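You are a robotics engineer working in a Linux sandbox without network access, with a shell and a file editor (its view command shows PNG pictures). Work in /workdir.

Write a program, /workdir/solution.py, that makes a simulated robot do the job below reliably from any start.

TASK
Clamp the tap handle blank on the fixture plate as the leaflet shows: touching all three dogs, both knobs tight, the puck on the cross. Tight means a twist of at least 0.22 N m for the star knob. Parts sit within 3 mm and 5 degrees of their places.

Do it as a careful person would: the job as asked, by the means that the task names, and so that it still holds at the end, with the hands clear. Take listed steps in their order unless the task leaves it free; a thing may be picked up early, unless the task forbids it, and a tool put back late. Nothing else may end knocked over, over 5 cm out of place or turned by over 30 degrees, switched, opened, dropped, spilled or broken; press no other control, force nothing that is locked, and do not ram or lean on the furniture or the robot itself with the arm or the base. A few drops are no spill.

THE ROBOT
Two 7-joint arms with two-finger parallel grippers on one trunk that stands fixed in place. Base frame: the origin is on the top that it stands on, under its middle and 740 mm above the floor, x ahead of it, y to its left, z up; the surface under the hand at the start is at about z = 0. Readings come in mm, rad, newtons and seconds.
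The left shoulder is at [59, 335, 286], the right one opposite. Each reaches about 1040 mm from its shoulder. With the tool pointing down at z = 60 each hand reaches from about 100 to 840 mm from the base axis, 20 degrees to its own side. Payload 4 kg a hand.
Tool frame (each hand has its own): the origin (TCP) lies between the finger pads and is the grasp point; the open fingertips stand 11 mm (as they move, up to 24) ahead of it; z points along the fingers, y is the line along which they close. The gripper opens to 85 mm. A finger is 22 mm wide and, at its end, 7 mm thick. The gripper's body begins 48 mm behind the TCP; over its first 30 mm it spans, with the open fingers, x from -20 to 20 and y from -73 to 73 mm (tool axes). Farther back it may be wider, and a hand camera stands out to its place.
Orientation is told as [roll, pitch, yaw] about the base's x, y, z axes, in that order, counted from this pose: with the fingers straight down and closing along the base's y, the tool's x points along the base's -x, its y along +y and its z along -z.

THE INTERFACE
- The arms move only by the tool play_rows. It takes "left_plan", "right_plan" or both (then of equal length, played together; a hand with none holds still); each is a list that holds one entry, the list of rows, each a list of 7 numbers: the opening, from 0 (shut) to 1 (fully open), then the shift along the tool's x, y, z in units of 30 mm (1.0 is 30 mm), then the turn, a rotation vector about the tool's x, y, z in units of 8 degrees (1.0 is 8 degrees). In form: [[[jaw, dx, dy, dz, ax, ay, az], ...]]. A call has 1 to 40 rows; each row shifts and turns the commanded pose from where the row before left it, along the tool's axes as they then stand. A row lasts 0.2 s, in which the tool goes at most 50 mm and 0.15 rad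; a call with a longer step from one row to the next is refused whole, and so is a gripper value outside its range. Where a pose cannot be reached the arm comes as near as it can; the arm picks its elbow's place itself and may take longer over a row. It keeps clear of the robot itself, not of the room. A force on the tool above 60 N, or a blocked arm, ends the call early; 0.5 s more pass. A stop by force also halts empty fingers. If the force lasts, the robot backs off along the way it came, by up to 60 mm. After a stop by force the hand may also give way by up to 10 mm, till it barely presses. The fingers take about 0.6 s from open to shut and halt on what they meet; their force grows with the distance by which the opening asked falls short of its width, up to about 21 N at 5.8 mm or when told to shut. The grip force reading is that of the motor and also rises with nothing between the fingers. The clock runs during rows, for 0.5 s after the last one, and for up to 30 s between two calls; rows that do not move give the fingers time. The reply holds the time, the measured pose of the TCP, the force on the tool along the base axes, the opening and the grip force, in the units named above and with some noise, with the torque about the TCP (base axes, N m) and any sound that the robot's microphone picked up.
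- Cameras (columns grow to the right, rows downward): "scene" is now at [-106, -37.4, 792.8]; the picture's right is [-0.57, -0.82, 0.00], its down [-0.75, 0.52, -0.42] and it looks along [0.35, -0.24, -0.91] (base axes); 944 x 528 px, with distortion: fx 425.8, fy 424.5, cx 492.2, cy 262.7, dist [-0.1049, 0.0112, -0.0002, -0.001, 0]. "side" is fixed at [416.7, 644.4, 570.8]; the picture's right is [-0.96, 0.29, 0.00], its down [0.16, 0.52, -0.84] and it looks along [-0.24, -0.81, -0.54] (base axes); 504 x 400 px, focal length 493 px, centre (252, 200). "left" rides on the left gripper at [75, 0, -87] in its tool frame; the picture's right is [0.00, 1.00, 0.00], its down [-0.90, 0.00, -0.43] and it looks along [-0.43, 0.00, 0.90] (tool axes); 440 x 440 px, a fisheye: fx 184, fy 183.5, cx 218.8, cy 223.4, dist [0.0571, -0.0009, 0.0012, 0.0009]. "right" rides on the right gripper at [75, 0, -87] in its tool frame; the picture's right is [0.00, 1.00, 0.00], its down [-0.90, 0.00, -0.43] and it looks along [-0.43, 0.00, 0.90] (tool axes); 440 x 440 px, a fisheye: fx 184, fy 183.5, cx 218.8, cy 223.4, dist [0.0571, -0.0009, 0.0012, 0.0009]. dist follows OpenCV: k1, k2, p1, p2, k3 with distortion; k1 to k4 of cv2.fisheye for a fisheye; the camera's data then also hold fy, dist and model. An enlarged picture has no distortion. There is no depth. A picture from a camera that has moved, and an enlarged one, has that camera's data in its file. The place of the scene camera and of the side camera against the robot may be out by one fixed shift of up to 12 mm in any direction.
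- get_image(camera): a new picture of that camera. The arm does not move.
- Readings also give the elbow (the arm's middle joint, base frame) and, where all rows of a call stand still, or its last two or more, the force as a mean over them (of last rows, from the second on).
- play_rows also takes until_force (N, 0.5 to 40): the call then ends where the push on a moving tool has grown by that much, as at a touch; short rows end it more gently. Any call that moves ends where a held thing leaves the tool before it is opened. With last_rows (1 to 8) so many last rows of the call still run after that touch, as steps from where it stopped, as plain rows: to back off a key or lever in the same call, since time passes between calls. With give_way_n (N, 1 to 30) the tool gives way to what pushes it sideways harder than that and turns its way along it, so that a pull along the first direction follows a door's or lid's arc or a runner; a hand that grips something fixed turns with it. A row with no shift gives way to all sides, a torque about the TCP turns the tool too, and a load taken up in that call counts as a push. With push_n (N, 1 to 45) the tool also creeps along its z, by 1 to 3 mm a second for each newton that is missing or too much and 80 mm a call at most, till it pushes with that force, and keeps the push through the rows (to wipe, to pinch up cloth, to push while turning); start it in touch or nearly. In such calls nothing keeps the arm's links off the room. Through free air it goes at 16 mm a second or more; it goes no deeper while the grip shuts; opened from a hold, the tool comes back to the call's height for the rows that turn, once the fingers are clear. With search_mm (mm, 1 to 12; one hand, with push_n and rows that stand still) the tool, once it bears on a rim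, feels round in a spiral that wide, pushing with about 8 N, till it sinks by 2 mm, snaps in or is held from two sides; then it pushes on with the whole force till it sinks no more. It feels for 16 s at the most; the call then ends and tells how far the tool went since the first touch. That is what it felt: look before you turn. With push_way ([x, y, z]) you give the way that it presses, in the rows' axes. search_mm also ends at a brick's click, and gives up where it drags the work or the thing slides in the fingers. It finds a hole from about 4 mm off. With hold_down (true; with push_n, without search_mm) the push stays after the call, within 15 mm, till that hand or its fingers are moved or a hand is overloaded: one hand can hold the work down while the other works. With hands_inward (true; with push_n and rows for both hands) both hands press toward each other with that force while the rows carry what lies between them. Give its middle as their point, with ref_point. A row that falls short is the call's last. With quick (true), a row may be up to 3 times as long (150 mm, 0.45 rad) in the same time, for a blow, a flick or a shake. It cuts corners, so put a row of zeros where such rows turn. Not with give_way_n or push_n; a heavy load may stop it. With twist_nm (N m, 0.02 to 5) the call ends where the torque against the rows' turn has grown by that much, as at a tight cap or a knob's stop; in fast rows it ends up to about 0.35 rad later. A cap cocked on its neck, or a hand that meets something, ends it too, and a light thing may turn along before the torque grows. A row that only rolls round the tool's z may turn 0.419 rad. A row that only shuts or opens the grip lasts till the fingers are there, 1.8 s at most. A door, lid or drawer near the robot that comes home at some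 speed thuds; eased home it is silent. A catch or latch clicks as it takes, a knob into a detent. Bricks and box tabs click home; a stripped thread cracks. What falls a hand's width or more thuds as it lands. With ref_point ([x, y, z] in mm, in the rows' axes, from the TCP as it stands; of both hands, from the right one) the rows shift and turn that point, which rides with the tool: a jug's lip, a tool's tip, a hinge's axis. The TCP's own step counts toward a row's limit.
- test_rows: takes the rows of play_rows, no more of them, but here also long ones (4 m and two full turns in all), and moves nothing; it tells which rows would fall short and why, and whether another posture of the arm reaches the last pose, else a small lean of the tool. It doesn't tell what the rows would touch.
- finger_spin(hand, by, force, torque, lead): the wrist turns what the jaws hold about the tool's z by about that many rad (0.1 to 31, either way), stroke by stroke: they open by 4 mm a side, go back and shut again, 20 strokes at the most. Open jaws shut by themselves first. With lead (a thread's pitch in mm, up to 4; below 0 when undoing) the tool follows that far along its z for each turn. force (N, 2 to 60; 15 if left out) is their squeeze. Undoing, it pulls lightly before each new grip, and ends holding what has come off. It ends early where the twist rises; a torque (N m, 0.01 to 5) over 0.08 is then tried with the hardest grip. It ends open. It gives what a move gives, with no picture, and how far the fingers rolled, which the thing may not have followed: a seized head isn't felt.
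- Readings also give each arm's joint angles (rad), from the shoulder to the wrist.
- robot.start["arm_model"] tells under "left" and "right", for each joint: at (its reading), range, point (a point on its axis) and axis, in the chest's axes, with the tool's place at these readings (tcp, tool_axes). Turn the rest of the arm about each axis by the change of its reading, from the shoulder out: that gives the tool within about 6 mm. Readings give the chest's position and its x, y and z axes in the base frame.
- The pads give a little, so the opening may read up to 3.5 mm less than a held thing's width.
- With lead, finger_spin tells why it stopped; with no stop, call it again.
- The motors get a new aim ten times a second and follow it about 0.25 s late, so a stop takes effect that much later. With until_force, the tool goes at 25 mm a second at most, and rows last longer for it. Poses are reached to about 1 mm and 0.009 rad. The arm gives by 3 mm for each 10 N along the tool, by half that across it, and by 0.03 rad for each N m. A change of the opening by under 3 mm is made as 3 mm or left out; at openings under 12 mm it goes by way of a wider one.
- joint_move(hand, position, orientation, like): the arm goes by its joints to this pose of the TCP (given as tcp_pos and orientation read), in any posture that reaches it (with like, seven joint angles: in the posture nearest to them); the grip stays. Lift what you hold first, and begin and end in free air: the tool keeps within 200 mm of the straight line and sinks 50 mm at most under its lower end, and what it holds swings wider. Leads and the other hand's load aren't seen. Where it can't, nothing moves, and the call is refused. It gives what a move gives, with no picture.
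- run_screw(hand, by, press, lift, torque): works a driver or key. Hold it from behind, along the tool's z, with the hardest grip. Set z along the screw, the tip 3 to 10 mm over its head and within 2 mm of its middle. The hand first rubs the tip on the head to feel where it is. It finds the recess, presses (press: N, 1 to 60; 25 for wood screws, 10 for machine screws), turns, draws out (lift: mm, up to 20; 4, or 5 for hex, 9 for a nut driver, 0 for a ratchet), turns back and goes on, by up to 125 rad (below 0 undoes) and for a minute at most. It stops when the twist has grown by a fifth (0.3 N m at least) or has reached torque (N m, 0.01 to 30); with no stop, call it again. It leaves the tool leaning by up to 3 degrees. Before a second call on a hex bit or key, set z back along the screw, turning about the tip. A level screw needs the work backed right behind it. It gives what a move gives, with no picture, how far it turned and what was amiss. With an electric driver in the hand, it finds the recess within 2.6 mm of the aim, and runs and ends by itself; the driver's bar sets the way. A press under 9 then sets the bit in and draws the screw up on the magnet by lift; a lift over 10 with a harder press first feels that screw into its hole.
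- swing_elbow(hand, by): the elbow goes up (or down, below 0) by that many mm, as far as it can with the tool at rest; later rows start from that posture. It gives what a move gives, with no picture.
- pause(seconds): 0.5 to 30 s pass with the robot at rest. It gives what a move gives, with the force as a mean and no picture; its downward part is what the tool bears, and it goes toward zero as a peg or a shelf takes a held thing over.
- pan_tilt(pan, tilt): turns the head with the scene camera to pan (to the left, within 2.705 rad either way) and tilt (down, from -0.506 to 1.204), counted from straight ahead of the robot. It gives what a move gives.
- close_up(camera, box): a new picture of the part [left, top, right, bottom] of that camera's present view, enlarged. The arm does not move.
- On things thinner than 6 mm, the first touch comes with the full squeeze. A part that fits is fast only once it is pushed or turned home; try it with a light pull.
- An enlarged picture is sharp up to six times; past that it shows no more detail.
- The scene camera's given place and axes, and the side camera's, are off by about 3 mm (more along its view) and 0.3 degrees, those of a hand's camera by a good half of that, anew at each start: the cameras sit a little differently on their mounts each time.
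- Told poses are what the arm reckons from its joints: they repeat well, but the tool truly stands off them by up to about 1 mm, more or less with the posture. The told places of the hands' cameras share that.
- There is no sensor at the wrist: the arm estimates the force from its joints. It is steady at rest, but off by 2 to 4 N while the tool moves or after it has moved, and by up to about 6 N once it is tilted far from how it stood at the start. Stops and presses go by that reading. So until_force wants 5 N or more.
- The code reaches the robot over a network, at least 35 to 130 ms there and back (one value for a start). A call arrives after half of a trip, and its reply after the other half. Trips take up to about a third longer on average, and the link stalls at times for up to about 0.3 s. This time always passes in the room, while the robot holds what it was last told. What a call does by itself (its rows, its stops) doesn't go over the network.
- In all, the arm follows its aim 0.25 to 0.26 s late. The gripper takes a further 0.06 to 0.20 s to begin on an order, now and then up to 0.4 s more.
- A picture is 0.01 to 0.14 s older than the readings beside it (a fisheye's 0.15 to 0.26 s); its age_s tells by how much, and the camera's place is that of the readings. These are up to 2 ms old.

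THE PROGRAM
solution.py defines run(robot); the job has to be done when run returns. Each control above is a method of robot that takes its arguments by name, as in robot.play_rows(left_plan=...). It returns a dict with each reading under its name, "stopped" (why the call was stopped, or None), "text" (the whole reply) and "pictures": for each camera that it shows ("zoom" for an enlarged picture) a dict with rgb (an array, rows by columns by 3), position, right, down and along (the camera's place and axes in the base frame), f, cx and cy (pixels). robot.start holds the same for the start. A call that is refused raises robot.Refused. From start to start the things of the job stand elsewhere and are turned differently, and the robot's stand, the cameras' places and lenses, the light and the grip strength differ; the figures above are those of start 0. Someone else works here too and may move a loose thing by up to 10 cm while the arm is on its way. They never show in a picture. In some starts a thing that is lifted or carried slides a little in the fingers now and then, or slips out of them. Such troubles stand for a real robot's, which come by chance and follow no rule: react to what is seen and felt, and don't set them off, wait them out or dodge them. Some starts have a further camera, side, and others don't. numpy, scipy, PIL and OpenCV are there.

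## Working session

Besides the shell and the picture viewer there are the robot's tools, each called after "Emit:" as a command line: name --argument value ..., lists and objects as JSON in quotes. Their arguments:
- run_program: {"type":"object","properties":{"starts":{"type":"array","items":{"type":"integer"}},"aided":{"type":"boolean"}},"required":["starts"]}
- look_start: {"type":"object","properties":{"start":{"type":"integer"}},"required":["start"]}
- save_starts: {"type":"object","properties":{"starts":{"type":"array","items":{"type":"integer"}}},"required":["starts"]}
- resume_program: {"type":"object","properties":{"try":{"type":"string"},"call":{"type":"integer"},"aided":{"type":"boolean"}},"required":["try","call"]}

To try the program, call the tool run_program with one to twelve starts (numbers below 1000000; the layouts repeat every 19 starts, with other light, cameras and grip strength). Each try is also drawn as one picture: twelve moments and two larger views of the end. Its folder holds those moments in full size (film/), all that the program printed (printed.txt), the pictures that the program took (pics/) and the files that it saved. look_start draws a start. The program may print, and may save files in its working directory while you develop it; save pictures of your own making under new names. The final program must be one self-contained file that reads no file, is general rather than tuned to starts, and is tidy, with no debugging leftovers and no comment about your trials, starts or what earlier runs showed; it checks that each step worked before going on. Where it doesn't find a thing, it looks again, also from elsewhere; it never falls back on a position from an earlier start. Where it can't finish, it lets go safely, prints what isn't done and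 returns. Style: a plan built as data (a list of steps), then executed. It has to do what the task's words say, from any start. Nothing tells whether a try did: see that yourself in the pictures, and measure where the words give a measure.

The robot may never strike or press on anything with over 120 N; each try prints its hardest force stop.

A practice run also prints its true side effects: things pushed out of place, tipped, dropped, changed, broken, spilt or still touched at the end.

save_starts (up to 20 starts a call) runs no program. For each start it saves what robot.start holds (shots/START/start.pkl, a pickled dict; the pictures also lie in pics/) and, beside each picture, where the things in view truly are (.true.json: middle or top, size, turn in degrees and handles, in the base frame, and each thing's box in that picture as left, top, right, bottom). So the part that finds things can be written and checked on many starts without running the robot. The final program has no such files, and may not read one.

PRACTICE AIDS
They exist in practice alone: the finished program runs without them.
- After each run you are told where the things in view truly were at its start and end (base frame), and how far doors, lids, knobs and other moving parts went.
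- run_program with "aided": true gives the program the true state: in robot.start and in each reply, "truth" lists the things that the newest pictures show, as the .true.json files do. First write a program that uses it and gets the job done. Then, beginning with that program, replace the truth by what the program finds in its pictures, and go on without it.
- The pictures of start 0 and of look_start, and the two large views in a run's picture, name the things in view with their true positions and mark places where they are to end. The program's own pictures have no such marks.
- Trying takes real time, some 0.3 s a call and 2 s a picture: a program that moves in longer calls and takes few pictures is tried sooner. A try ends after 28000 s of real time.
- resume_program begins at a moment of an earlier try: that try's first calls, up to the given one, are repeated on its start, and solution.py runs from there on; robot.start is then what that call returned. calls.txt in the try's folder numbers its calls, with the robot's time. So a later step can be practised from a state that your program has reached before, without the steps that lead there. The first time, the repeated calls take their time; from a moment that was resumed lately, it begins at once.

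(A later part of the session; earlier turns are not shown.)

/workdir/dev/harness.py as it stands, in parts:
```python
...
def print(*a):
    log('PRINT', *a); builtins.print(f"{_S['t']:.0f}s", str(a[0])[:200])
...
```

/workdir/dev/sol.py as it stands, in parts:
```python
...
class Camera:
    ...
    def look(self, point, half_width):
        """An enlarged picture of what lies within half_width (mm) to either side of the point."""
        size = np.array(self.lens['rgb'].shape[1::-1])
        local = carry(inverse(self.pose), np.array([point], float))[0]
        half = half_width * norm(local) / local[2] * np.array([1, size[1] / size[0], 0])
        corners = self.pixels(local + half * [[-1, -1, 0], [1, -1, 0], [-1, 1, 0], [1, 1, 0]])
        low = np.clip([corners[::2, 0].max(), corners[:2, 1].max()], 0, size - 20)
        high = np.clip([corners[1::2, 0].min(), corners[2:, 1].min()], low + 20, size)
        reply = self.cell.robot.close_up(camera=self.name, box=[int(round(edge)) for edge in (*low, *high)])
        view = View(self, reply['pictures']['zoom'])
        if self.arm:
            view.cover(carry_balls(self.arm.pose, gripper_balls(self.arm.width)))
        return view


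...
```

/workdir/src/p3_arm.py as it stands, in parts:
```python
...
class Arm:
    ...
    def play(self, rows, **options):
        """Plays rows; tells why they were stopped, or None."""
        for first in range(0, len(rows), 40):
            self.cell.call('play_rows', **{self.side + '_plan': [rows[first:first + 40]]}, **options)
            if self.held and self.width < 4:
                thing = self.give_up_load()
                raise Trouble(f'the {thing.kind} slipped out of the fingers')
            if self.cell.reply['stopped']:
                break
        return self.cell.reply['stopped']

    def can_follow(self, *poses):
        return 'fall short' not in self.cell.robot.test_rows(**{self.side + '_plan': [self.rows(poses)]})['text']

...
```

Emit:
run_program --starts '[200,201,202,203,204,205,206,207,208,209]' --aided false

```text
start 200: the program ran to its end; ended at 1165 s after 755 calls; force stops 0; side effects: none; picture: runs/044_start200/film.png
truly, at the start (base frame, mm): fixture plate middle [265.0, -97.0, 35.0], turned 170.0 degrees; brass stop dog middle [240.0, 176.0, 30.0], turned -84.0 degrees; brass stop dog middle [180.0, 62.0, 30.0], turned -179.0 degrees; brass stop dog middle [265.0, 112.0, 30.0], turned 128.0 degrees; fiberboard spoil strip middle [300.0, -542.0, 26.0], turned 2.0 degrees; walnut tap handle blank middle [297.0, -455.0, 34.0], turned 2.0 degrees; touch-off puck middle [346.0, 55.0, 20.0], turned -170.0 degrees; heel post middle [265.0, 26.0, 11.0], turned 71.0 degrees; clamp bar middle [236.0, -379.0, 28.0], turned -88.0 degrees; heel post middle [167.0, 101.0, 23.0], turned 19.0 degrees; clamp bar middle [356.0, -376.0, 28.0], turned -88.0 degrees; star knob middle [369.0, 219.0, 24.0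], turned 76.0 degrees; star knob middle [384.0, 144.0, 24.0], turned 149.0 degrees; fixture leaflet middle [574.0, -94.0, 133.0], turned -92.0 degrees; pin board middle [290.0, 150.0, 14.0], turned -90.0 degrees; green t-shirt middle [548.0, 628.0, 48.0], its own corners (two of the hem, then the upper outer ends) [[642.0, 636.0, 7.0], [537.0, 609.0, 6.0], [628.0, 757.0, 16.0], [617.0, 568.0, 5.0]], the middle of its top edge [437.0, 660.0, 9.0], 12% lying open
truly, at the end (base frame, mm): fixture plate middle [265.0, -97.0, 35.0], turned 170.0 degrees; brass stop dog middle [165.0, -151.0, 22.0], turned -21.0 degrees; brass stop dog middle [297.0, -174.0, 22.0], turned 142.0 degrees; brass stop dog middle [394.0, -145.0, 22.0], turned 94.0 degrees; fiberboard spoil strip middle [262.0, -132.0, 22.0], turned -10.0 degrees; walnut tap handle blank middle [262.0, -132.0, 38.0], turned -10.0 degrees; touch-off puck middle [262.0, -132.0, 58.0], turned 149.0 degrees; heel post middle [188.0, -17.0, 27.0], turned -84.0 degrees; clamp bar middle [182.0, -58.0, 56.0], turned 168.0 degrees; heel post middle [365.0, -49.0, 27.0], turned -27.0 degrees; clamp bar middle [359.0, -88.0, 56.0], turned 170.0 degrees; star knob middle [180.0, -62.0, 73.0], turned 126.0 degrees; star knob middle [358.0, -93.0, 73.0], turned -175.0 degrees; folded green t-shirt middle [143.0, 666.0, 29.0], turned -89.0 degrees; folded green t-shirt middle [160.0, 671.0, 9.0], turned -91.0 degrees; blue towel middle [172.0, -747.0, 24.0], its own corners [[168.0, -692.0, 1.0], [44.0, -725.0, 15.0], [167.0, -795.0, 48.0], [299.0, -660.0, 1.0]], 22% lying open
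Trouble with "put the puck at (-2.4, 34.9)": the puck slipped out of the fingers
The blank is clamped.

start 201: the program ran to its end; ended at 1014 s after 640 calls; force stops 0; side effects: none; picture: runs/044_start201/film.png
truly, at the start (base frame, mm): fixture plate middle [270.0, -150.0, 35.0], turned -90.0 degrees; brass stop dog middle [288.0, 42.0, 18.0], turned -178.0 degrees; brass stop dog middle [244.0, 174.0, 27.0], turned 101.0 degrees; brass stop dog middle [224.0, 256.0, 18.0], turned 56.0 degrees; fiberboard spoil strip middle [295.0, -551.0, 26.0], turned -4.0 degrees; walnut tap handle blank middle [301.0, -464.0, 34.0], turned -4.0 degrees; touch-off puck middle [390.0, 121.0, 20.0], turned -55.0 degrees; heel post middle [249.0, 36.0, 14.0], turned 17.0 degrees; clamp bar middle [246.0, -382.0, 28.0], turned -94.0 degrees; heel post middle [166.0, 241.0, 23.0], turned 53.0 degrees; clamp bar middle [366.0, -390.0, 28.0], turned -94.0 degrees; star knob middle [353.0, 219.0, 24.0], turned -97.0 degrees; star knob middle [378.0, 40.0, 18.0], turned -91.0 degrees; fixture leaflet middle [567.0, -93.0, 133.0], turned -94.0 degrees; pin board middle [290.0, 150.0, 14.0], turned -90.0 degrees; green t-shirt middle [548.0, 628.0, 48.0], its own corners (two of the hem, then the upper outer ends) [[642.0, 636.0, 7.0], [537.0, 609.0, 6.0], [628.0, 757.0, 16.0], [617.0, 568.0, 5.0]], the middle of its top edge [437.0, 660.0, 9.0], 12% lying open
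truly, at the end (base frame, mm): fixture plate middle [270.0, -150.0, 35.0], turned -90.0 degrees; brass stop dog middle [295.0, -15.0, 22.0], turned 179.0 degrees; brass stop dog middle [340.0, -240.0, 22.0], turned 120.0 degrees; brass stop dog middle [340.0, -105.0, 22.0], turned 12.0 degrees; fiberboard spoil strip middle [305.0, -148.0, 22.0], turned 90.0 degrees; walnut tap handle blank middle [304.0, -148.0, 38.0], turned 90.0 degrees; touch-off puck middle [305.0, -147.0, 58.0], turned -100.0 degrees; heel post middle [205.0, -239.0, 27.0], turned -30.0 degrees; clamp bar middle [245.0, -239.0, 56.0], turned -90.0 degrees; heel post middle [205.0, -60.0, 27.0], turned 97.0 degrees; clamp bar middle [246.0, -59.0, 56.0], turned -90.0 degrees; star knob middle [250.0, -60.0, 73.0], turned -125.0 degrees; star knob middle [250.0, -240.0, 73.0], turned -178.0 degrees; folded green t-shirt middle [143.0, 666.0, 29.0], turned -89.0 degrees; blue towel middle [172.0, -747.0, 24.0], its own corners [[168.0, -692.0, 1.0], [44.0, -725.0, 15.0], [167.0, -795.0, 48.0], [299.0, -660.0, 1.0]], 22% lying open; folded green t-shirt middle [160.0, 671.0, 9.0], turned -91.0 degrees
The blank is clamped.

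start 202: the program ran to its end; ended at 1000 s after 632 calls; force stops 0; side effects: none; picture: runs/044_start202/film.png
truly, at the start (base frame, mm): fixture plate middle [252.0, -29.0, 35.0], turned -166.0 degrees; brass stop dog middle [168.0, 268.0, 18.0], turned 111.0 degrees; brass stop dog middle [321.0, 200.0, 30.0], turned 86.0 degrees; brass stop dog middle [349.0, 157.0, 30.0], turned -46.0 degrees; fiberboard spoil strip middle [339.0, -488.0, 26.0], turned 0.0 degrees; walnut tap handle blank middle [339.0, -401.0, 34.0], turned 0.0 degrees; touch-off puck middle [307.0, 360.0, 15.0], turned 132.0 degrees; heel post middle [288.0, 106.0, 11.0], turned 15.0 degrees; clamp bar middle [279.0, -323.0, 28.0], turned -90.0 degrees; heel post middle [203.0, 347.0, 35.0], turned 79.0 degrees; clamp bar middle [399.0, -322.0, 28.0], turned -90.0 degrees; star knob middle [396.0, 328.0, 24.0], turned -6.0 degrees; star knob middle [373.0, 222.0, 24.0], turned 162.0 degrees; green t-shirt middle [548.0, 728.0, 48.0], its own corners (two of the hem, then the upper outer ends) [[642.0, 736.0, 7.0], [537.0, 708.0, 6.0], [629.0, 857.0, 16.0], [617.0, 668.0, 5.0]], the middle of its top edge [438.0, 760.0, 9.0], 12% lying open; shirt tub middle [540.0, 750.0, 43.0], turned -90.0 degrees; fixture leaflet middle [573.0, -2.0, 133.0], turned -92.0 degrees
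truly, at the end (base frame, mm): fixture plate middle [252.0, -28.0, 35.0], turned -166.0 degrees; brass stop dog middle [182.0, -118.0, 22.0], turned -178.0 degrees; brass stop dog middle [313.0, -85.0, 22.0], turned 74.0 degrees; brass stop dog middle [390.0, -19.0, 22.0], turned -110.0 degrees; fiberboard spoil strip middle [263.0, -61.0, 22.0], turned 14.0 degrees; walnut tap handle blank middle [263.0, -61.0, 38.0], turned 14.0 degrees; touch-off puck middle [263.0, -62.0, 58.0], turned -174.0 degrees; heel post middle [150.0, 14.0, 27.0], turned -126.0 degrees; clamp bar middle [335.0, 18.0, 56.0], turned -167.0 degrees; heel post middle [324.0, 57.0, 27.0], turned 113.0 degrees; clamp bar middle [160.0, -26.0, 56.0], turned -166.0 degrees; star knob middle [160.0, -30.0, 73.0], turned 23.0 degrees; star knob middle [335.0, 13.0, 73.0], turned -141.0 degrees; blue towel middle [172.0, -647.0, 24.0], its own corners [[167.0, -592.0, 1.0], [44.0, -625.0, 15.0], [166.0, -695.0, 48.0], [298.0, -560.0, 1.0]], 22% lying open; folded green t-shirt middle [144.0, 766.0, 29.0], turned -89.0 degrees; folded green t-shirt middle [161.0, 771.0, 9.0], turned -91.0 degrees
Trouble with "tighten the knob at (90, -20)": the knob is not tight on its bar
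The blank is clamped.

start 203: the program ran to its end; ended at 1016 s after 630 calls; force stops 0; side effects: none; picture: runs/044_start203/film.png
truly, at the start (base frame, mm): fixture plate middle [270.0, -200.0, 35.0], turned -90.0 degrees; brass stop dog middle [157.0, 140.0, 18.0], turned 70.0 degrees; brass stop dog middle [231.0, 178.0, 30.0], turned 99.0 degrees; brass stop dog middle [264.0, 23.0, 30.0], turned 170.0 degrees; fiberboard spoil strip middle [304.0, -608.0, 26.0], turned 0.0 degrees; walnut tap handle blank middle [304.0, -521.0, 34.0], turned 0.0 degrees; touch-off puck middle [366.0, 5.0, 20.0], turned 170.0 degrees; heel post middle [234.0, 132.0, 31.0], turned -15.0 degrees; clamp bar middle [245.0, -443.0, 28.0], turned -90.0 degrees; heel post middle [188.0, 192.0, 23.0], turned -33.0 degrees; clamp bar middle [365.0, -443.0, 28.0], turned -90.0 degrees; star knob middle [382.0, 189.0, 24.0], turned 180.0 degrees; star knob middle [357.0, 66.0, 24.0], turned 94.0 degrees; fixture leaflet middle [553.0, -98.0, 133.0], turned -92.0 degrees; pin board middle [285.0, 92.0, 14.0], turned -86.0 degrees
truly, at the end (base frame, mm): fixture plate middle [269.0, -199.0, 35.0], turned -90.0 degrees; brass stop dog middle [340.0, -290.0, 22.0], turned 56.0 degrees; brass stop dog middle [340.0, -154.0, 22.0], turned 14.0 degrees; brass stop dog middle [294.0, -64.0, 22.0], turned 135.0 degrees; fiberboard spoil strip middle [304.0, -197.0, 22.0], turned 90.0 degrees; walnut tap handle blank middle [304.0, -197.0, 38.0], turned 90.0 degrees; touch-off puck middle [305.0, -196.0, 58.0], turned 126.0 degrees; heel post middle [205.0, -289.0, 27.0], turned -17.0 degrees; clamp bar middle [246.0, -290.0, 56.0], turned -90.0 degrees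; heel post middle [204.0, -110.0, 27.0], turned 17.0 degrees; clamp bar middle [246.0, -109.0, 56.0], turned -90.0 degrees; star knob middle [249.0, -289.0, 73.0], turned 178.0 degrees; star knob middle [250.0, -109.0, 73.0], turned 113.0 degrees; folded green t-shirt middle [143.0, 616.0, 29.0], turned -89.0 degrees; folded green t-shirt middle [160.0, 621.0, 9.0], turned -91.0 degrees; stock board middle [304.0, -523.0, 11.0], turned -90.0 degrees
The blank is clamped.

start 204: the program ran to its end; ended at 1102 s after 685 calls; force stops 0; side effects: none; picture: runs/044_start204/film.png
truly, at the start (base frame, mm): fixture plate middle [268.0, -79.0, 35.0], turned 164.0 degrees; brass stop dog middle [184.0, 353.0, 30.0], turned 92.0 degrees; brass stop dog middle [243.0, 290.0, 27.0], turned -20.0 degrees; brass stop dog middle [133.0, 228.0, 8.0], turned -96.0 degrees; fiberboard spoil strip middle [303.0, -452.0, 26.0], turned 8.0 degrees; walnut tap handle blank middle [291.0, -366.0, 34.0], turned 8.0 degrees; touch-off puck middle [279.0, 140.0, 16.0], turned -82.0 degrees; heel post middle [455.0, 248.0, 11.0], turned 85.0 degrees; clamp bar middle [221.0, -297.0, 28.0], turned -82.0 degrees; heel post middle [138.0, 209.0, 11.0], turned 85.0 degrees; clamp bar middle [340.0, -281.0, 28.0], turned -82.0 degrees; star knob middle [392.0, 321.0, 24.0], turned -12.0 degrees; star knob middle [358.0, 189.0, 24.0], turned -145.0 degrees; fixture leaflet middle [570.0, -15.0, 133.0], turned -90.0 degrees; green t-shirt middle [548.0, 728.0, 48.0], its own corners (two of the hem, then the upper outer ends) [[642.0, 736.0, 7.0], [537.0, 708.0, 6.0], [629.0, 857.0, 16.0], [617.0, 668.0, 5.0]], the middle of its top edge [438.0, 760.0, 9.0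], 12% lying open; pin board middle [286.0, 248.0, 14.0], turned -94.0 degrees
truly, at the end (base frame, mm): fixture plate middle [268.0, -78.0, 35.0], turned 164.0 degrees; brass stop dog middle [391.0, -139.0, 22.0], turned 131.0 degrees; brass stop dog middle [292.0, -158.0, 22.0], turned -41.0 degrees; brass stop dog middle [162.0, -121.0, 22.0], turned -121.0 degrees; fiberboard spoil strip middle [261.0, -112.0, 22.0], turned -16.0 degrees; walnut tap handle blank middle [261.0, -112.0, 38.0], turned -16.0 degrees; touch-off puck middle [259.0, -112.0, 58.0], turned -4.0 degrees; heel post middle [372.0, -40.0, 27.0], turned 63.0 degrees; clamp bar middle [362.0, -78.0, 56.0], turned 165.0 degrees; heel post middle [199.0, 9.0, 27.0], turned -162.0 degrees; clamp bar middle [188.0, -31.0, 56.0], turned 164.0 degrees; star knob middle [360.0, -83.0, 73.0], turned -115.0 degrees; star knob middle [187.0, -34.0, 73.0], turned -180.0 degrees; blue towel middle [172.0, -647.0, 24.0], its own corners [[167.0, -592.0, 1.0], [44.0, -625.0, 15.0], [166.0, -695.0, 48.0], [298.0, -560.0, 1.0]], 22% lying open; folded green t-shirt middle [144.0, 766.0, 29.0], turned -89.0 degrees; folded green t-shirt middle [161.0, 771.0, 9.0], turned -91.0 degrees
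The blank is clamped.

start 205: the program ran to its end; ended at 1056 s after 630 calls; force stops 0; side effects: none; picture: runs/044_start205/film.png
truly, at the start (base frame, mm): fixture plate middle [220.0, -200.0, 35.0], turned -90.0 degrees; brass stop dog middle [264.0, 188.0, 30.0], turned 13.0 degrees; brass stop dog middle [116.0, 31.0, 18.0], turned -74.0 degrees; brass stop dog middle [217.0, 4.0, 30.0], turned -101.0 degrees; fiberboard spoil strip middle [238.0, -623.0, 26.0], turned -7.0 degrees; walnut tap handle blank middle [249.0, -536.0, 34.0], turned -7.0 degrees; touch-off puck middle [257.0, 20.0, 20.0], turned 8.0 degrees; heel post middle [210.0, 211.0, 15.0], turned -11.0 degrees; clamp bar middle [199.0, -452.0, 28.0], turned -97.0 degrees; heel post middle [166.0, 196.0, 35.0], turned 107.0 degrees; clamp bar middle [318.0, -466.0, 28.0], turned -97.0 degrees; star knob middle [326.0, 212.0, 12.0], turned -126.0 degrees; star knob middle [337.0, 73.0, 24.0], turned 150.0 degrees; fixture leaflet middle [518.0, -144.0, 133.0], turned -93.0 degrees; pin board middle [240.0, 100.0, 14.0], turned -90.0 degrees
truly, at the end (base frame, mm): fixture plate middle [220.0, -200.0, 35.0], turned -90.0 degrees; brass stop dog middle [290.0, -154.0, 22.0], turned 14.0 degrees; brass stop dog middle [290.0, -290.0, 22.0], turned -75.0 degrees; brass stop dog middle [244.0, -64.0, 22.0], turned -102.0 degrees; fiberboard spoil strip middle [255.0, -197.0, 22.0], turned 90.0 degrees; walnut tap handle blank middle [255.0, -197.0, 38.0], turned 90.0 degrees; touch-off puck middle [255.0, -198.0, 58.0], turned -37.0 degrees; heel post middle [155.0, -290.0, 27.0], turned 139.0 degrees; clamp bar middle [196.0, -289.0, 56.0], turned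 -90.0 degrees; heel post middle [155.0, -110.0, 27.0], turned 157.0 degrees; clamp bar middle [196.0, -109.0, 56.0], turned -90.0 degrees; star knob middle [200.0, -110.0, 73.0], turned -137.0 degrees; star knob middle [200.0, -290.0, 73.0], turned -133.0 degrees; folded green t-shirt middle [93.0, 616.0, 29.0], turned -89.0 degrees; stock board middle [248.0, -538.0, 11.0], turned -97.0 degrees; folded green t-shirt middle [110.0, 621.0, 9.0], turned -91.0 degrees
The blank is clamped.

start 206: the program ran to its end; ended at 969 s after 593 calls; force stops 0; side effects: none; picture: runs/044_start206/film.png
truly, at the start (base frame, mm): fixture plate middle [220.0, -200.0, 35.0], turned -90.0 degrees; brass stop dog middle [287.0, 19.0, 30.0], turned -143.0 degrees; brass stop dog middle [193.0, -8.0, 18.0], turned 140.0 degrees; brass stop dog middle [211.0, 26.0, 30.0], turned 59.0 degrees; fiberboard spoil strip middle [260.0, -605.0, 26.0], turned 0.0 degrees; walnut tap handle blank middle [260.0, -518.0, 34.0], turned 0.0 degrees; touch-off puck middle [352.0, 7.0, 16.0], turned 43.0 degrees; heel post middle [179.0, 91.0, 35.0], turned -139.0 degrees; clamp bar middle [201.0, -440.0, 28.0], turned -90.0 degrees; heel post middle [291.0, 163.0, 35.0], turned 172.0 degrees; clamp bar middle [321.0, -440.0, 28.0], turned -90.0 degrees; star knob middle [260.0, 103.0, 24.0], turned 178.0 degrees; star knob middle [351.0, 95.0, 12.0], turned -174.0 degrees; fixture leaflet middle [502.0, -161.0, 133.0], turned -94.0 degrees; pin board middle [225.0, 100.0, 14.0], turned -88.0 degrees
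truly, at the end (base frame, mm): fixture plate middle [223.0, -200.0, 35.0], turned -89.0 degrees; brass stop dog middle [247.0, -65.0, 22.0], turned -135.0 degrees; brass stop dog middle [295.0, -289.0, 22.0], turned 146.0 degrees; brass stop dog middle [293.0, -154.0, 22.0], turned 82.0 degrees; fiberboard spoil strip middle [258.0, -198.0, 22.0], turned 91.0 degrees; walnut tap handle blank middle [258.0, -198.0, 38.0], turned 91.0 degrees; touch-off puck middle [257.0, -199.0, 58.0], turned -38.0 degrees; heel post middle [159.0, -290.0, 27.0], turned -103.0 degrees; clamp bar middle [200.0, -289.0, 56.0], turned -91.0 degrees; heel post middle [158.0, -110.0, 27.0], turned -84.0 degrees; clamp bar middle [198.0, -110.0, 56.0], turned -88.0 degrees; star knob middle [203.0, -110.0, 73.0], turned 89.0 degrees; star knob middle [204.0, -290.0, 73.0], turned -139.0 degrees; folded green t-shirt middle [93.0, 616.0, 29.0], turned -89.0 degrees; stock board middle [260.0, -520.0, 11.0], turned -90.0 degrees; folded green t-shirt middle [110.0, 621.0, 9.0], turned -91.0 degrees
Trouble with "tighten the knob at (90, -20)": something has moved at the knob
The blank is clamped.

start 207: the program ran to its end; ended at 972 s after 576 calls; force stops 0; side effects: none; picture: runs/044_start207/film.png
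truly, at the start (base frame, mm): fixture plate middle [184.0, -91.0, 35.0], turned -90.0 degrees; brass stop dog middle [194.0, 83.0, 22.0], turned 156.0 degrees; brass stop dog middle [343.0, 111.0, 30.0], turned -63.0 degrees; brass stop dog middle [264.0, 180.0, 30.0], turned 32.0 degrees; fiberboard spoil strip middle [311.0, -540.0, 26.0], turned 0.0 degrees; walnut tap handle blank middle [310.0, -453.0, 34.0], turned 0.0 degrees; touch-off puck middle [220.0, 147.0, 20.0], turned 12.0 degrees; heel post middle [278.0, 244.0, 35.0], turned -58.0 degrees; clamp bar middle [250.0, -375.0, 28.0], turned -90.0 degrees; heel post middle [94.0, 140.0, 11.0], turned 91.0 degrees; clamp bar middle [370.0, -375.0, 28.0], turned -90.0 degrees; star knob middle [349.0, 231.0, 24.0], turned 94.0 degrees; star knob middle [317.0, 162.0, 24.0], turned 92.0 degrees; fixture leaflet middle [495.0, -67.0, 133.0], turned -91.0 degrees; green t-shirt middle [498.0, 678.0, 48.0], its own corners (two of the hem, then the upper outer ends) [[592.0, 686.0, 7.0], [487.0, 659.0, 6.0], [578.0, 807.0, 16.0], [567.0, 618.0, 5.0]], the middle of its top edge [387.0, 710.0, 9.0], 12% lying open; shirt tub middle [490.0, 700.0, 43.0], turned -90.0 degrees
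truly, at the end (base frame, mm): fixture plate middle [185.0, -91.0, 35.0], turned -89.0 degrees; brass stop dog middle [256.0, -180.0, 22.0], turned 102.0 degrees; brass stop dog middle [209.0, 45.0, 22.0], turned -37.0 degrees; brass stop dog middle [255.0, -45.0, 22.0], turned 102.0 degrees; fiberboard spoil strip middle [220.0, -88.0, 22.0], turned 91.0 degrees; walnut tap handle blank middle [220.0, -88.0, 38.0], turned 91.0 degrees; touch-off puck middle [220.0, -89.0, 58.0], turned -30.0 degrees; heel post middle [119.0, -2.0, 27.0], turned 132.0 degrees; clamp bar middle [162.0, -182.0, 56.0], turned -89.0 degrees; heel post middle [121.0, -181.0, 27.0], turned -48.0 degrees; clamp bar middle [161.0, -1.0, 56.0], turned -90.0 degrees; star knob middle [166.0, -181.0, 73.0], turned 95.0 degrees; star knob middle [164.0, -1.0, 73.0], turned 110.0 degrees; blue towel middle [122.0, -697.0, 24.0], its own corners [[118.0, -642.0, 1.0], [-6.0, -675.0, 15.0], [117.0, -745.0, 48.0], [249.0, -610.0, 1.0]], 22% lying open; folded green t-shirt middle [93.0, 716.0, 29.0], turned -89.0 degrees; folded green t-shirt middle [110.0, 721.0, 9.0], turned -91.0 degrees
Trouble with "put the post at (90, -65)": the post slipped out of the fingers
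The blank is clamped.

start 208: the program ran to its end; ended at 1014 s after 609 calls; force stops 0; side effects: none; picture: runs/044_start208/film.png
truly, at the start (base frame, mm): fixture plate middle [270.0, -100.0, 35.0], turned -90.0 degrees; brass stop dog middle [169.0, 242.0, 18.0], turned 7.0 degrees; brass stop dog middle [160.0, 174.0, 13.0], turned 102.0 degrees; brass stop dog middle [246.0, 192.0, 30.0], turned -72.0 degrees; fiberboard spoil strip middle [289.0, -501.0, 26.0], turned -1.0 degrees; walnut tap handle blank middle [291.0, -414.0, 34.0], turned -1.0 degrees; touch-off puck middle [278.0, 74.0, 14.0], turned -12.0 degrees; heel post middle [200.0, 296.0, 35.0], turned -66.0 degrees; clamp bar middle [232.0, -336.0, 28.0], turned -91.0 degrees; heel post middle [333.0, 121.0, 35.0], turned -146.0 degrees; clamp bar middle [352.0, -337.0, 28.0], turned -91.0 degrees; star knob middle [418.0, 115.0, 12.0], turned 66.0 degrees; star knob middle [321.0, 177.0, 24.0], turned -90.0 degrees; fixture leaflet middle [568.0, -43.0, 133.0], turned -88.0 degrees; pin board middle [290.0, 200.0, 14.0], turned -90.0 degrees
truly, at the end (base frame, mm): fixture plate middle [270.0, -100.0, 35.0], turned -90.0 degrees; brass stop dog middle [341.0, -55.0, 22.0], turned 115.0 degrees; brass stop dog middle [341.0, -190.0, 22.0], turned -77.0 degrees; brass stop dog middle [295.0, 36.0, 22.0], turned -47.0 degrees; fiberboard spoil strip middle [305.0, -98.0, 22.0], turned 90.0 degrees; walnut tap handle blank middle [305.0, -97.0, 38.0], turned 90.0 degrees; touch-off puck middle [306.0, -98.0, 58.0], turned 9.0 degrees; heel post middle [206.0, -190.0, 27.0], turned 7.0 degrees; clamp bar middle [247.0, -11.0, 56.0], turned -90.0 degrees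; heel post middle [205.0, -10.0, 27.0], turned -103.0 degrees; clamp bar middle [245.0, -190.0, 56.0], turned -89.0 degrees; star knob middle [250.0, -190.0, 73.0], turned 51.0 degrees; star knob middle [250.0, -10.0, 73.0], turned -70.0 degrees; blue towel middle [172.0, -697.0, 24.0], its own corners [[168.0, -642.0, 1.0], [44.0, -675.0, 15.0], [167.0, -745.0, 48.0], [299.0, -610.0, 1.0]], 22% lying open; folded green t-shirt middle [143.0, 716.0, 29.0], turned -89.0 degrees; folded green t-shirt middle [160.0, 721.0, 9.0], turned -91.0 degrees
Trouble with "put the dog at (90, 70)": the fingers closed to 0 mm, not on the dog
The blank is clamped.

start 209: the program ran to its end; ended at 1058 s after 672 calls; force stops 0; side effects: none; picture: runs/044_start209/film.png
truly, at the start (base frame, mm): fixture plate middle [247.0, -143.0, 35.0], turned 168.0 degrees; brass stop dog middle [181.0, 112.0, 30.0], turned 21.0 degrees; brass stop dog middle [401.0, 197.0, 30.0], turned 150.0 degrees; brass stop dog middle [271.0, 208.0, 18.0], turned -171.0 degrees; fiberboard spoil strip middle [300.0, -611.0, 26.0], turned -1.0 degrees; walnut tap handle blank middle [302.0, -524.0, 34.0], turned -1.0 degrees; touch-off puck middle [271.0, 13.0, 20.0], turned -90.0 degrees; heel post middle [177.0, 6.0, 35.0], turned -9.0 degrees; clamp bar middle [244.0, -444.0, 28.0], turned -91.0 degrees; heel post middle [320.0, 164.0, 23.0], turned 40.0 degrees; clamp bar middle [364.0, -447.0, 28.0], turned -91.0 degrees; star knob middle [333.0, 109.0, 24.0], turned -9.0 degrees; star knob middle [329.0, 33.0, 24.0], turned -134.0 degrees; fixture leaflet middle [558.0, -214.0, 133.0], turned -91.0 degrees; pin board middle [290.0, 100.0, 14.0], turned -90.0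 degrees; green t-shirt middle [548.0, 578.0, 48.0], its own corners (two of the hem, then the upper outer ends) [[642.0, 586.0, 7.0], [537.0, 559.0, 6.0], [628.0, 707.0, 16.0], [617.0, 518.0, 5.0]], the middle of its top edge [437.0, 610.0, 9.0], 12% lying open
truly, at the end (base frame, mm): fixture plate middle [248.0, -143.0, 35.0], turned 168.0 degrees; brass stop dog middle [278.0, -221.0, 22.0], turned 53.0 degrees; brass stop dog middle [376.0, -195.0, 22.0], turned 91.0 degrees; brass stop dog middle [146.0, -193.0, 22.0], turned -148.0 degrees; fiberboard spoil strip middle [244.0, -175.0, 22.0], turned -13.0 degrees; walnut tap handle blank middle [244.0, -173.0, 38.0], turned -13.0 degrees; touch-off puck middle [245.0, -176.0, 58.0], turned -75.0 degrees; heel post middle [349.0, -97.0, 27.0], turned -102.0 degrees; clamp bar middle [166.0, -100.0, 56.0], turned 169.0 degrees; heel post middle [174.0, -61.0, 27.0], turned -97.0 degrees; clamp bar middle [341.0, -137.0, 56.0], turned 168.0 degrees; star knob middle [164.0, -105.0, 73.0], turned -55.0 degrees; star knob middle [340.0, -142.0, 73.0], turned -107.0 degrees; folded green t-shirt middle [143.0, 616.0, 29.0], turned -89.0 degrees; folded green t-shirt middle [160.0, 621.0, 9.0], turned -91.0 degrees; stock board middle [302.0, -526.0, 11.0], turned -91.0 degrees
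Trouble with "put the dog at (-135, 25)": not found: dog
Trouble with "tighten the knob at (-90, -20)": something has moved at the knob
The blank is clamped.
```

```bash
cd /workdir; ls runs/044_start209 runs/044_start209/film; cat > dev/endchk.py <<'E'
import numpy as np,sys
def chk(name,plate,yaw,dogs,strip,blank,byaw,puck):
    a=np.radians(yaw); R=np.array([[np.cos(a),np.sin(a)],[-np.sin(a),np.cos(a)]])
    D=np.array(dogs,float); L=(D-plate)@R.T
    N=np.array([min([(-135,25),(-45,70),(90,70)],key=lambda n:np.hypot(*(l-n))) for l in L],float)
    P=np.vstack([D,plate]); Q=np.vstack([N,[0,0]]); p=P-P.mean(0); q=Q-Q.mean(0)
    a=np.arctan2((q[:,0]*p[:,1]-q[:,1]*p[:,0]).sum(),(p*q).sum()); R=np.array([[np.cos(a),np.sin(a)],[-np.sin(a),np.cos(a)]]); o=P.mean(0)-Q.mean(0)@R
    f=lambda x:((np.array(x)-o)@R.T-[-2.4,34.9]).round(1)
    print(name,'strip',f(strip),'blank',f(blank),'dyaw',round((byaw-np.degrees(a)+90)%180-90,1),'puck-blank',round(np.hypot(*np.subtract(puck,blank)),1))
E
cd dev; python - <<'E'
from endchk import *
chk(200,(265,-97),170,[(165,-151),(297,-174),(394,-145)],(262,-132),(262,-132),-10,(262,-132))
chk(201,(270,-150),-90,[(295,-15),(340,-240),(340,-105)],(305,-148),(304,-148),90,(305,-147))
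chk(202,(252,-28),-166,[(182,-118),(313,-85),(390,-19)],(263,-61),(263,-61),14,(263,-62))
chk(203,(269,-199),-90,[(340,-290),(340,-154),(294,-64)],(304,-197),(304,-197),90,(305,-196))
chk(204,(268,-78),164,[(391,-139),(292,-158),(162,-121)],(261,-112),(261,-112),-16,(259,-112))
chk(205,(220,-200),-90,[(290,-154),(290,-290),(244,-64)],(255,-197),(255,-197),90,(255,-198))
chk(206,(223,-200),-89,[(247,-65),(295,-289),(293,-154)],(258,-198),(258,-198),91,(257,-199))
chk(207,(185,-91),-89,[(256,-180),(209,45),(255,-45)],(220,-88),(220,-88),91,(220,-89))
chk(208,(270,-100),-90,[(341,-55),(341,-190),(295,36)],(305,-98),(305,-97),90,(306,-98))
chk(209,(248,-143),168,[(278,-221),(376,-195),(146,-193)],(244,-175),(244,-173),-13,(245,-176))
E
awk '{print $NF}' ../runs/044_start209/calls.txt | tail -150 | tr '\n' ' ' | sed 's/play_rows/p/g; s/close_up/C/g; s/test_rows/t/g'; ls ../runs/044_start209/pics/*zoom.png | wc -l
```

```text
runs/044_start209:
calls.txt
film
film.png
pics
printed.txt
solution.py

runs/044_start209/film:
00_0s.png
01_42s.png
02_79s.png
03_136s.png
04_188s.png
05_265s.png
06_376s.png
07_518s.png
08_674s.png
09_833s.png
10_975s.png
11_1058s.png
200 strip [-0.5 -0.1] blank [-0.5 -0.1] dyaw -0.2 puck-blank 0.0
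201 strip [0.4 0.1] blank [ 0.4 -0.9] dyaw 0.0 puck-blank 1.4
202 strip [ 0.1 -0.3] blank [ 0.1 -0.3] dyaw -0.2 puck-blank 1.0
203 strip [ 0.1 -0.4] blank [ 0.1 -0.4] dyaw -0.1 puck-blank 1.4
204 strip [-0.2 -0.5] blank [-0.2 -0.5] dyaw -0.2 puck-blank 2.0
205 strip [-0.1  0.3] blank [-0.1  0.3] dyaw -0.2 puck-blank 1.0
206 strip [ 0.8 -0.4] blank [ 0.8 -0.4] dyaw 0.2 puck-blank 1.4
207 strip [ 0.1 -0.1] blank [ 0.1 -0.1] dyaw 0.5 puck-blank 1.0
208 strip [ 0.6 -0.5] blank [-0.4 -0.4] dyaw -0.1 puck-blank 1.4
209 strip [ 0.2 -2.7] blank [ 0.6 -4.7] dyaw -1.2 puck-blank 3.2
p p p p p p p p p p p p p p p p p p p p p p p p p p p p p p p p p p p p p p p C p C p C t p p p p p p p p p p p p p p p p p p p p p p p p p p p p p p p p p p p p p p p p p p C p C p C p C p C p C t p p p p p p C C p p p p p p p C p C p p swing_elbow C t p p p p p p C C p p p p p p p C p C p pan_tilt get_image C C C C C C C 175
```

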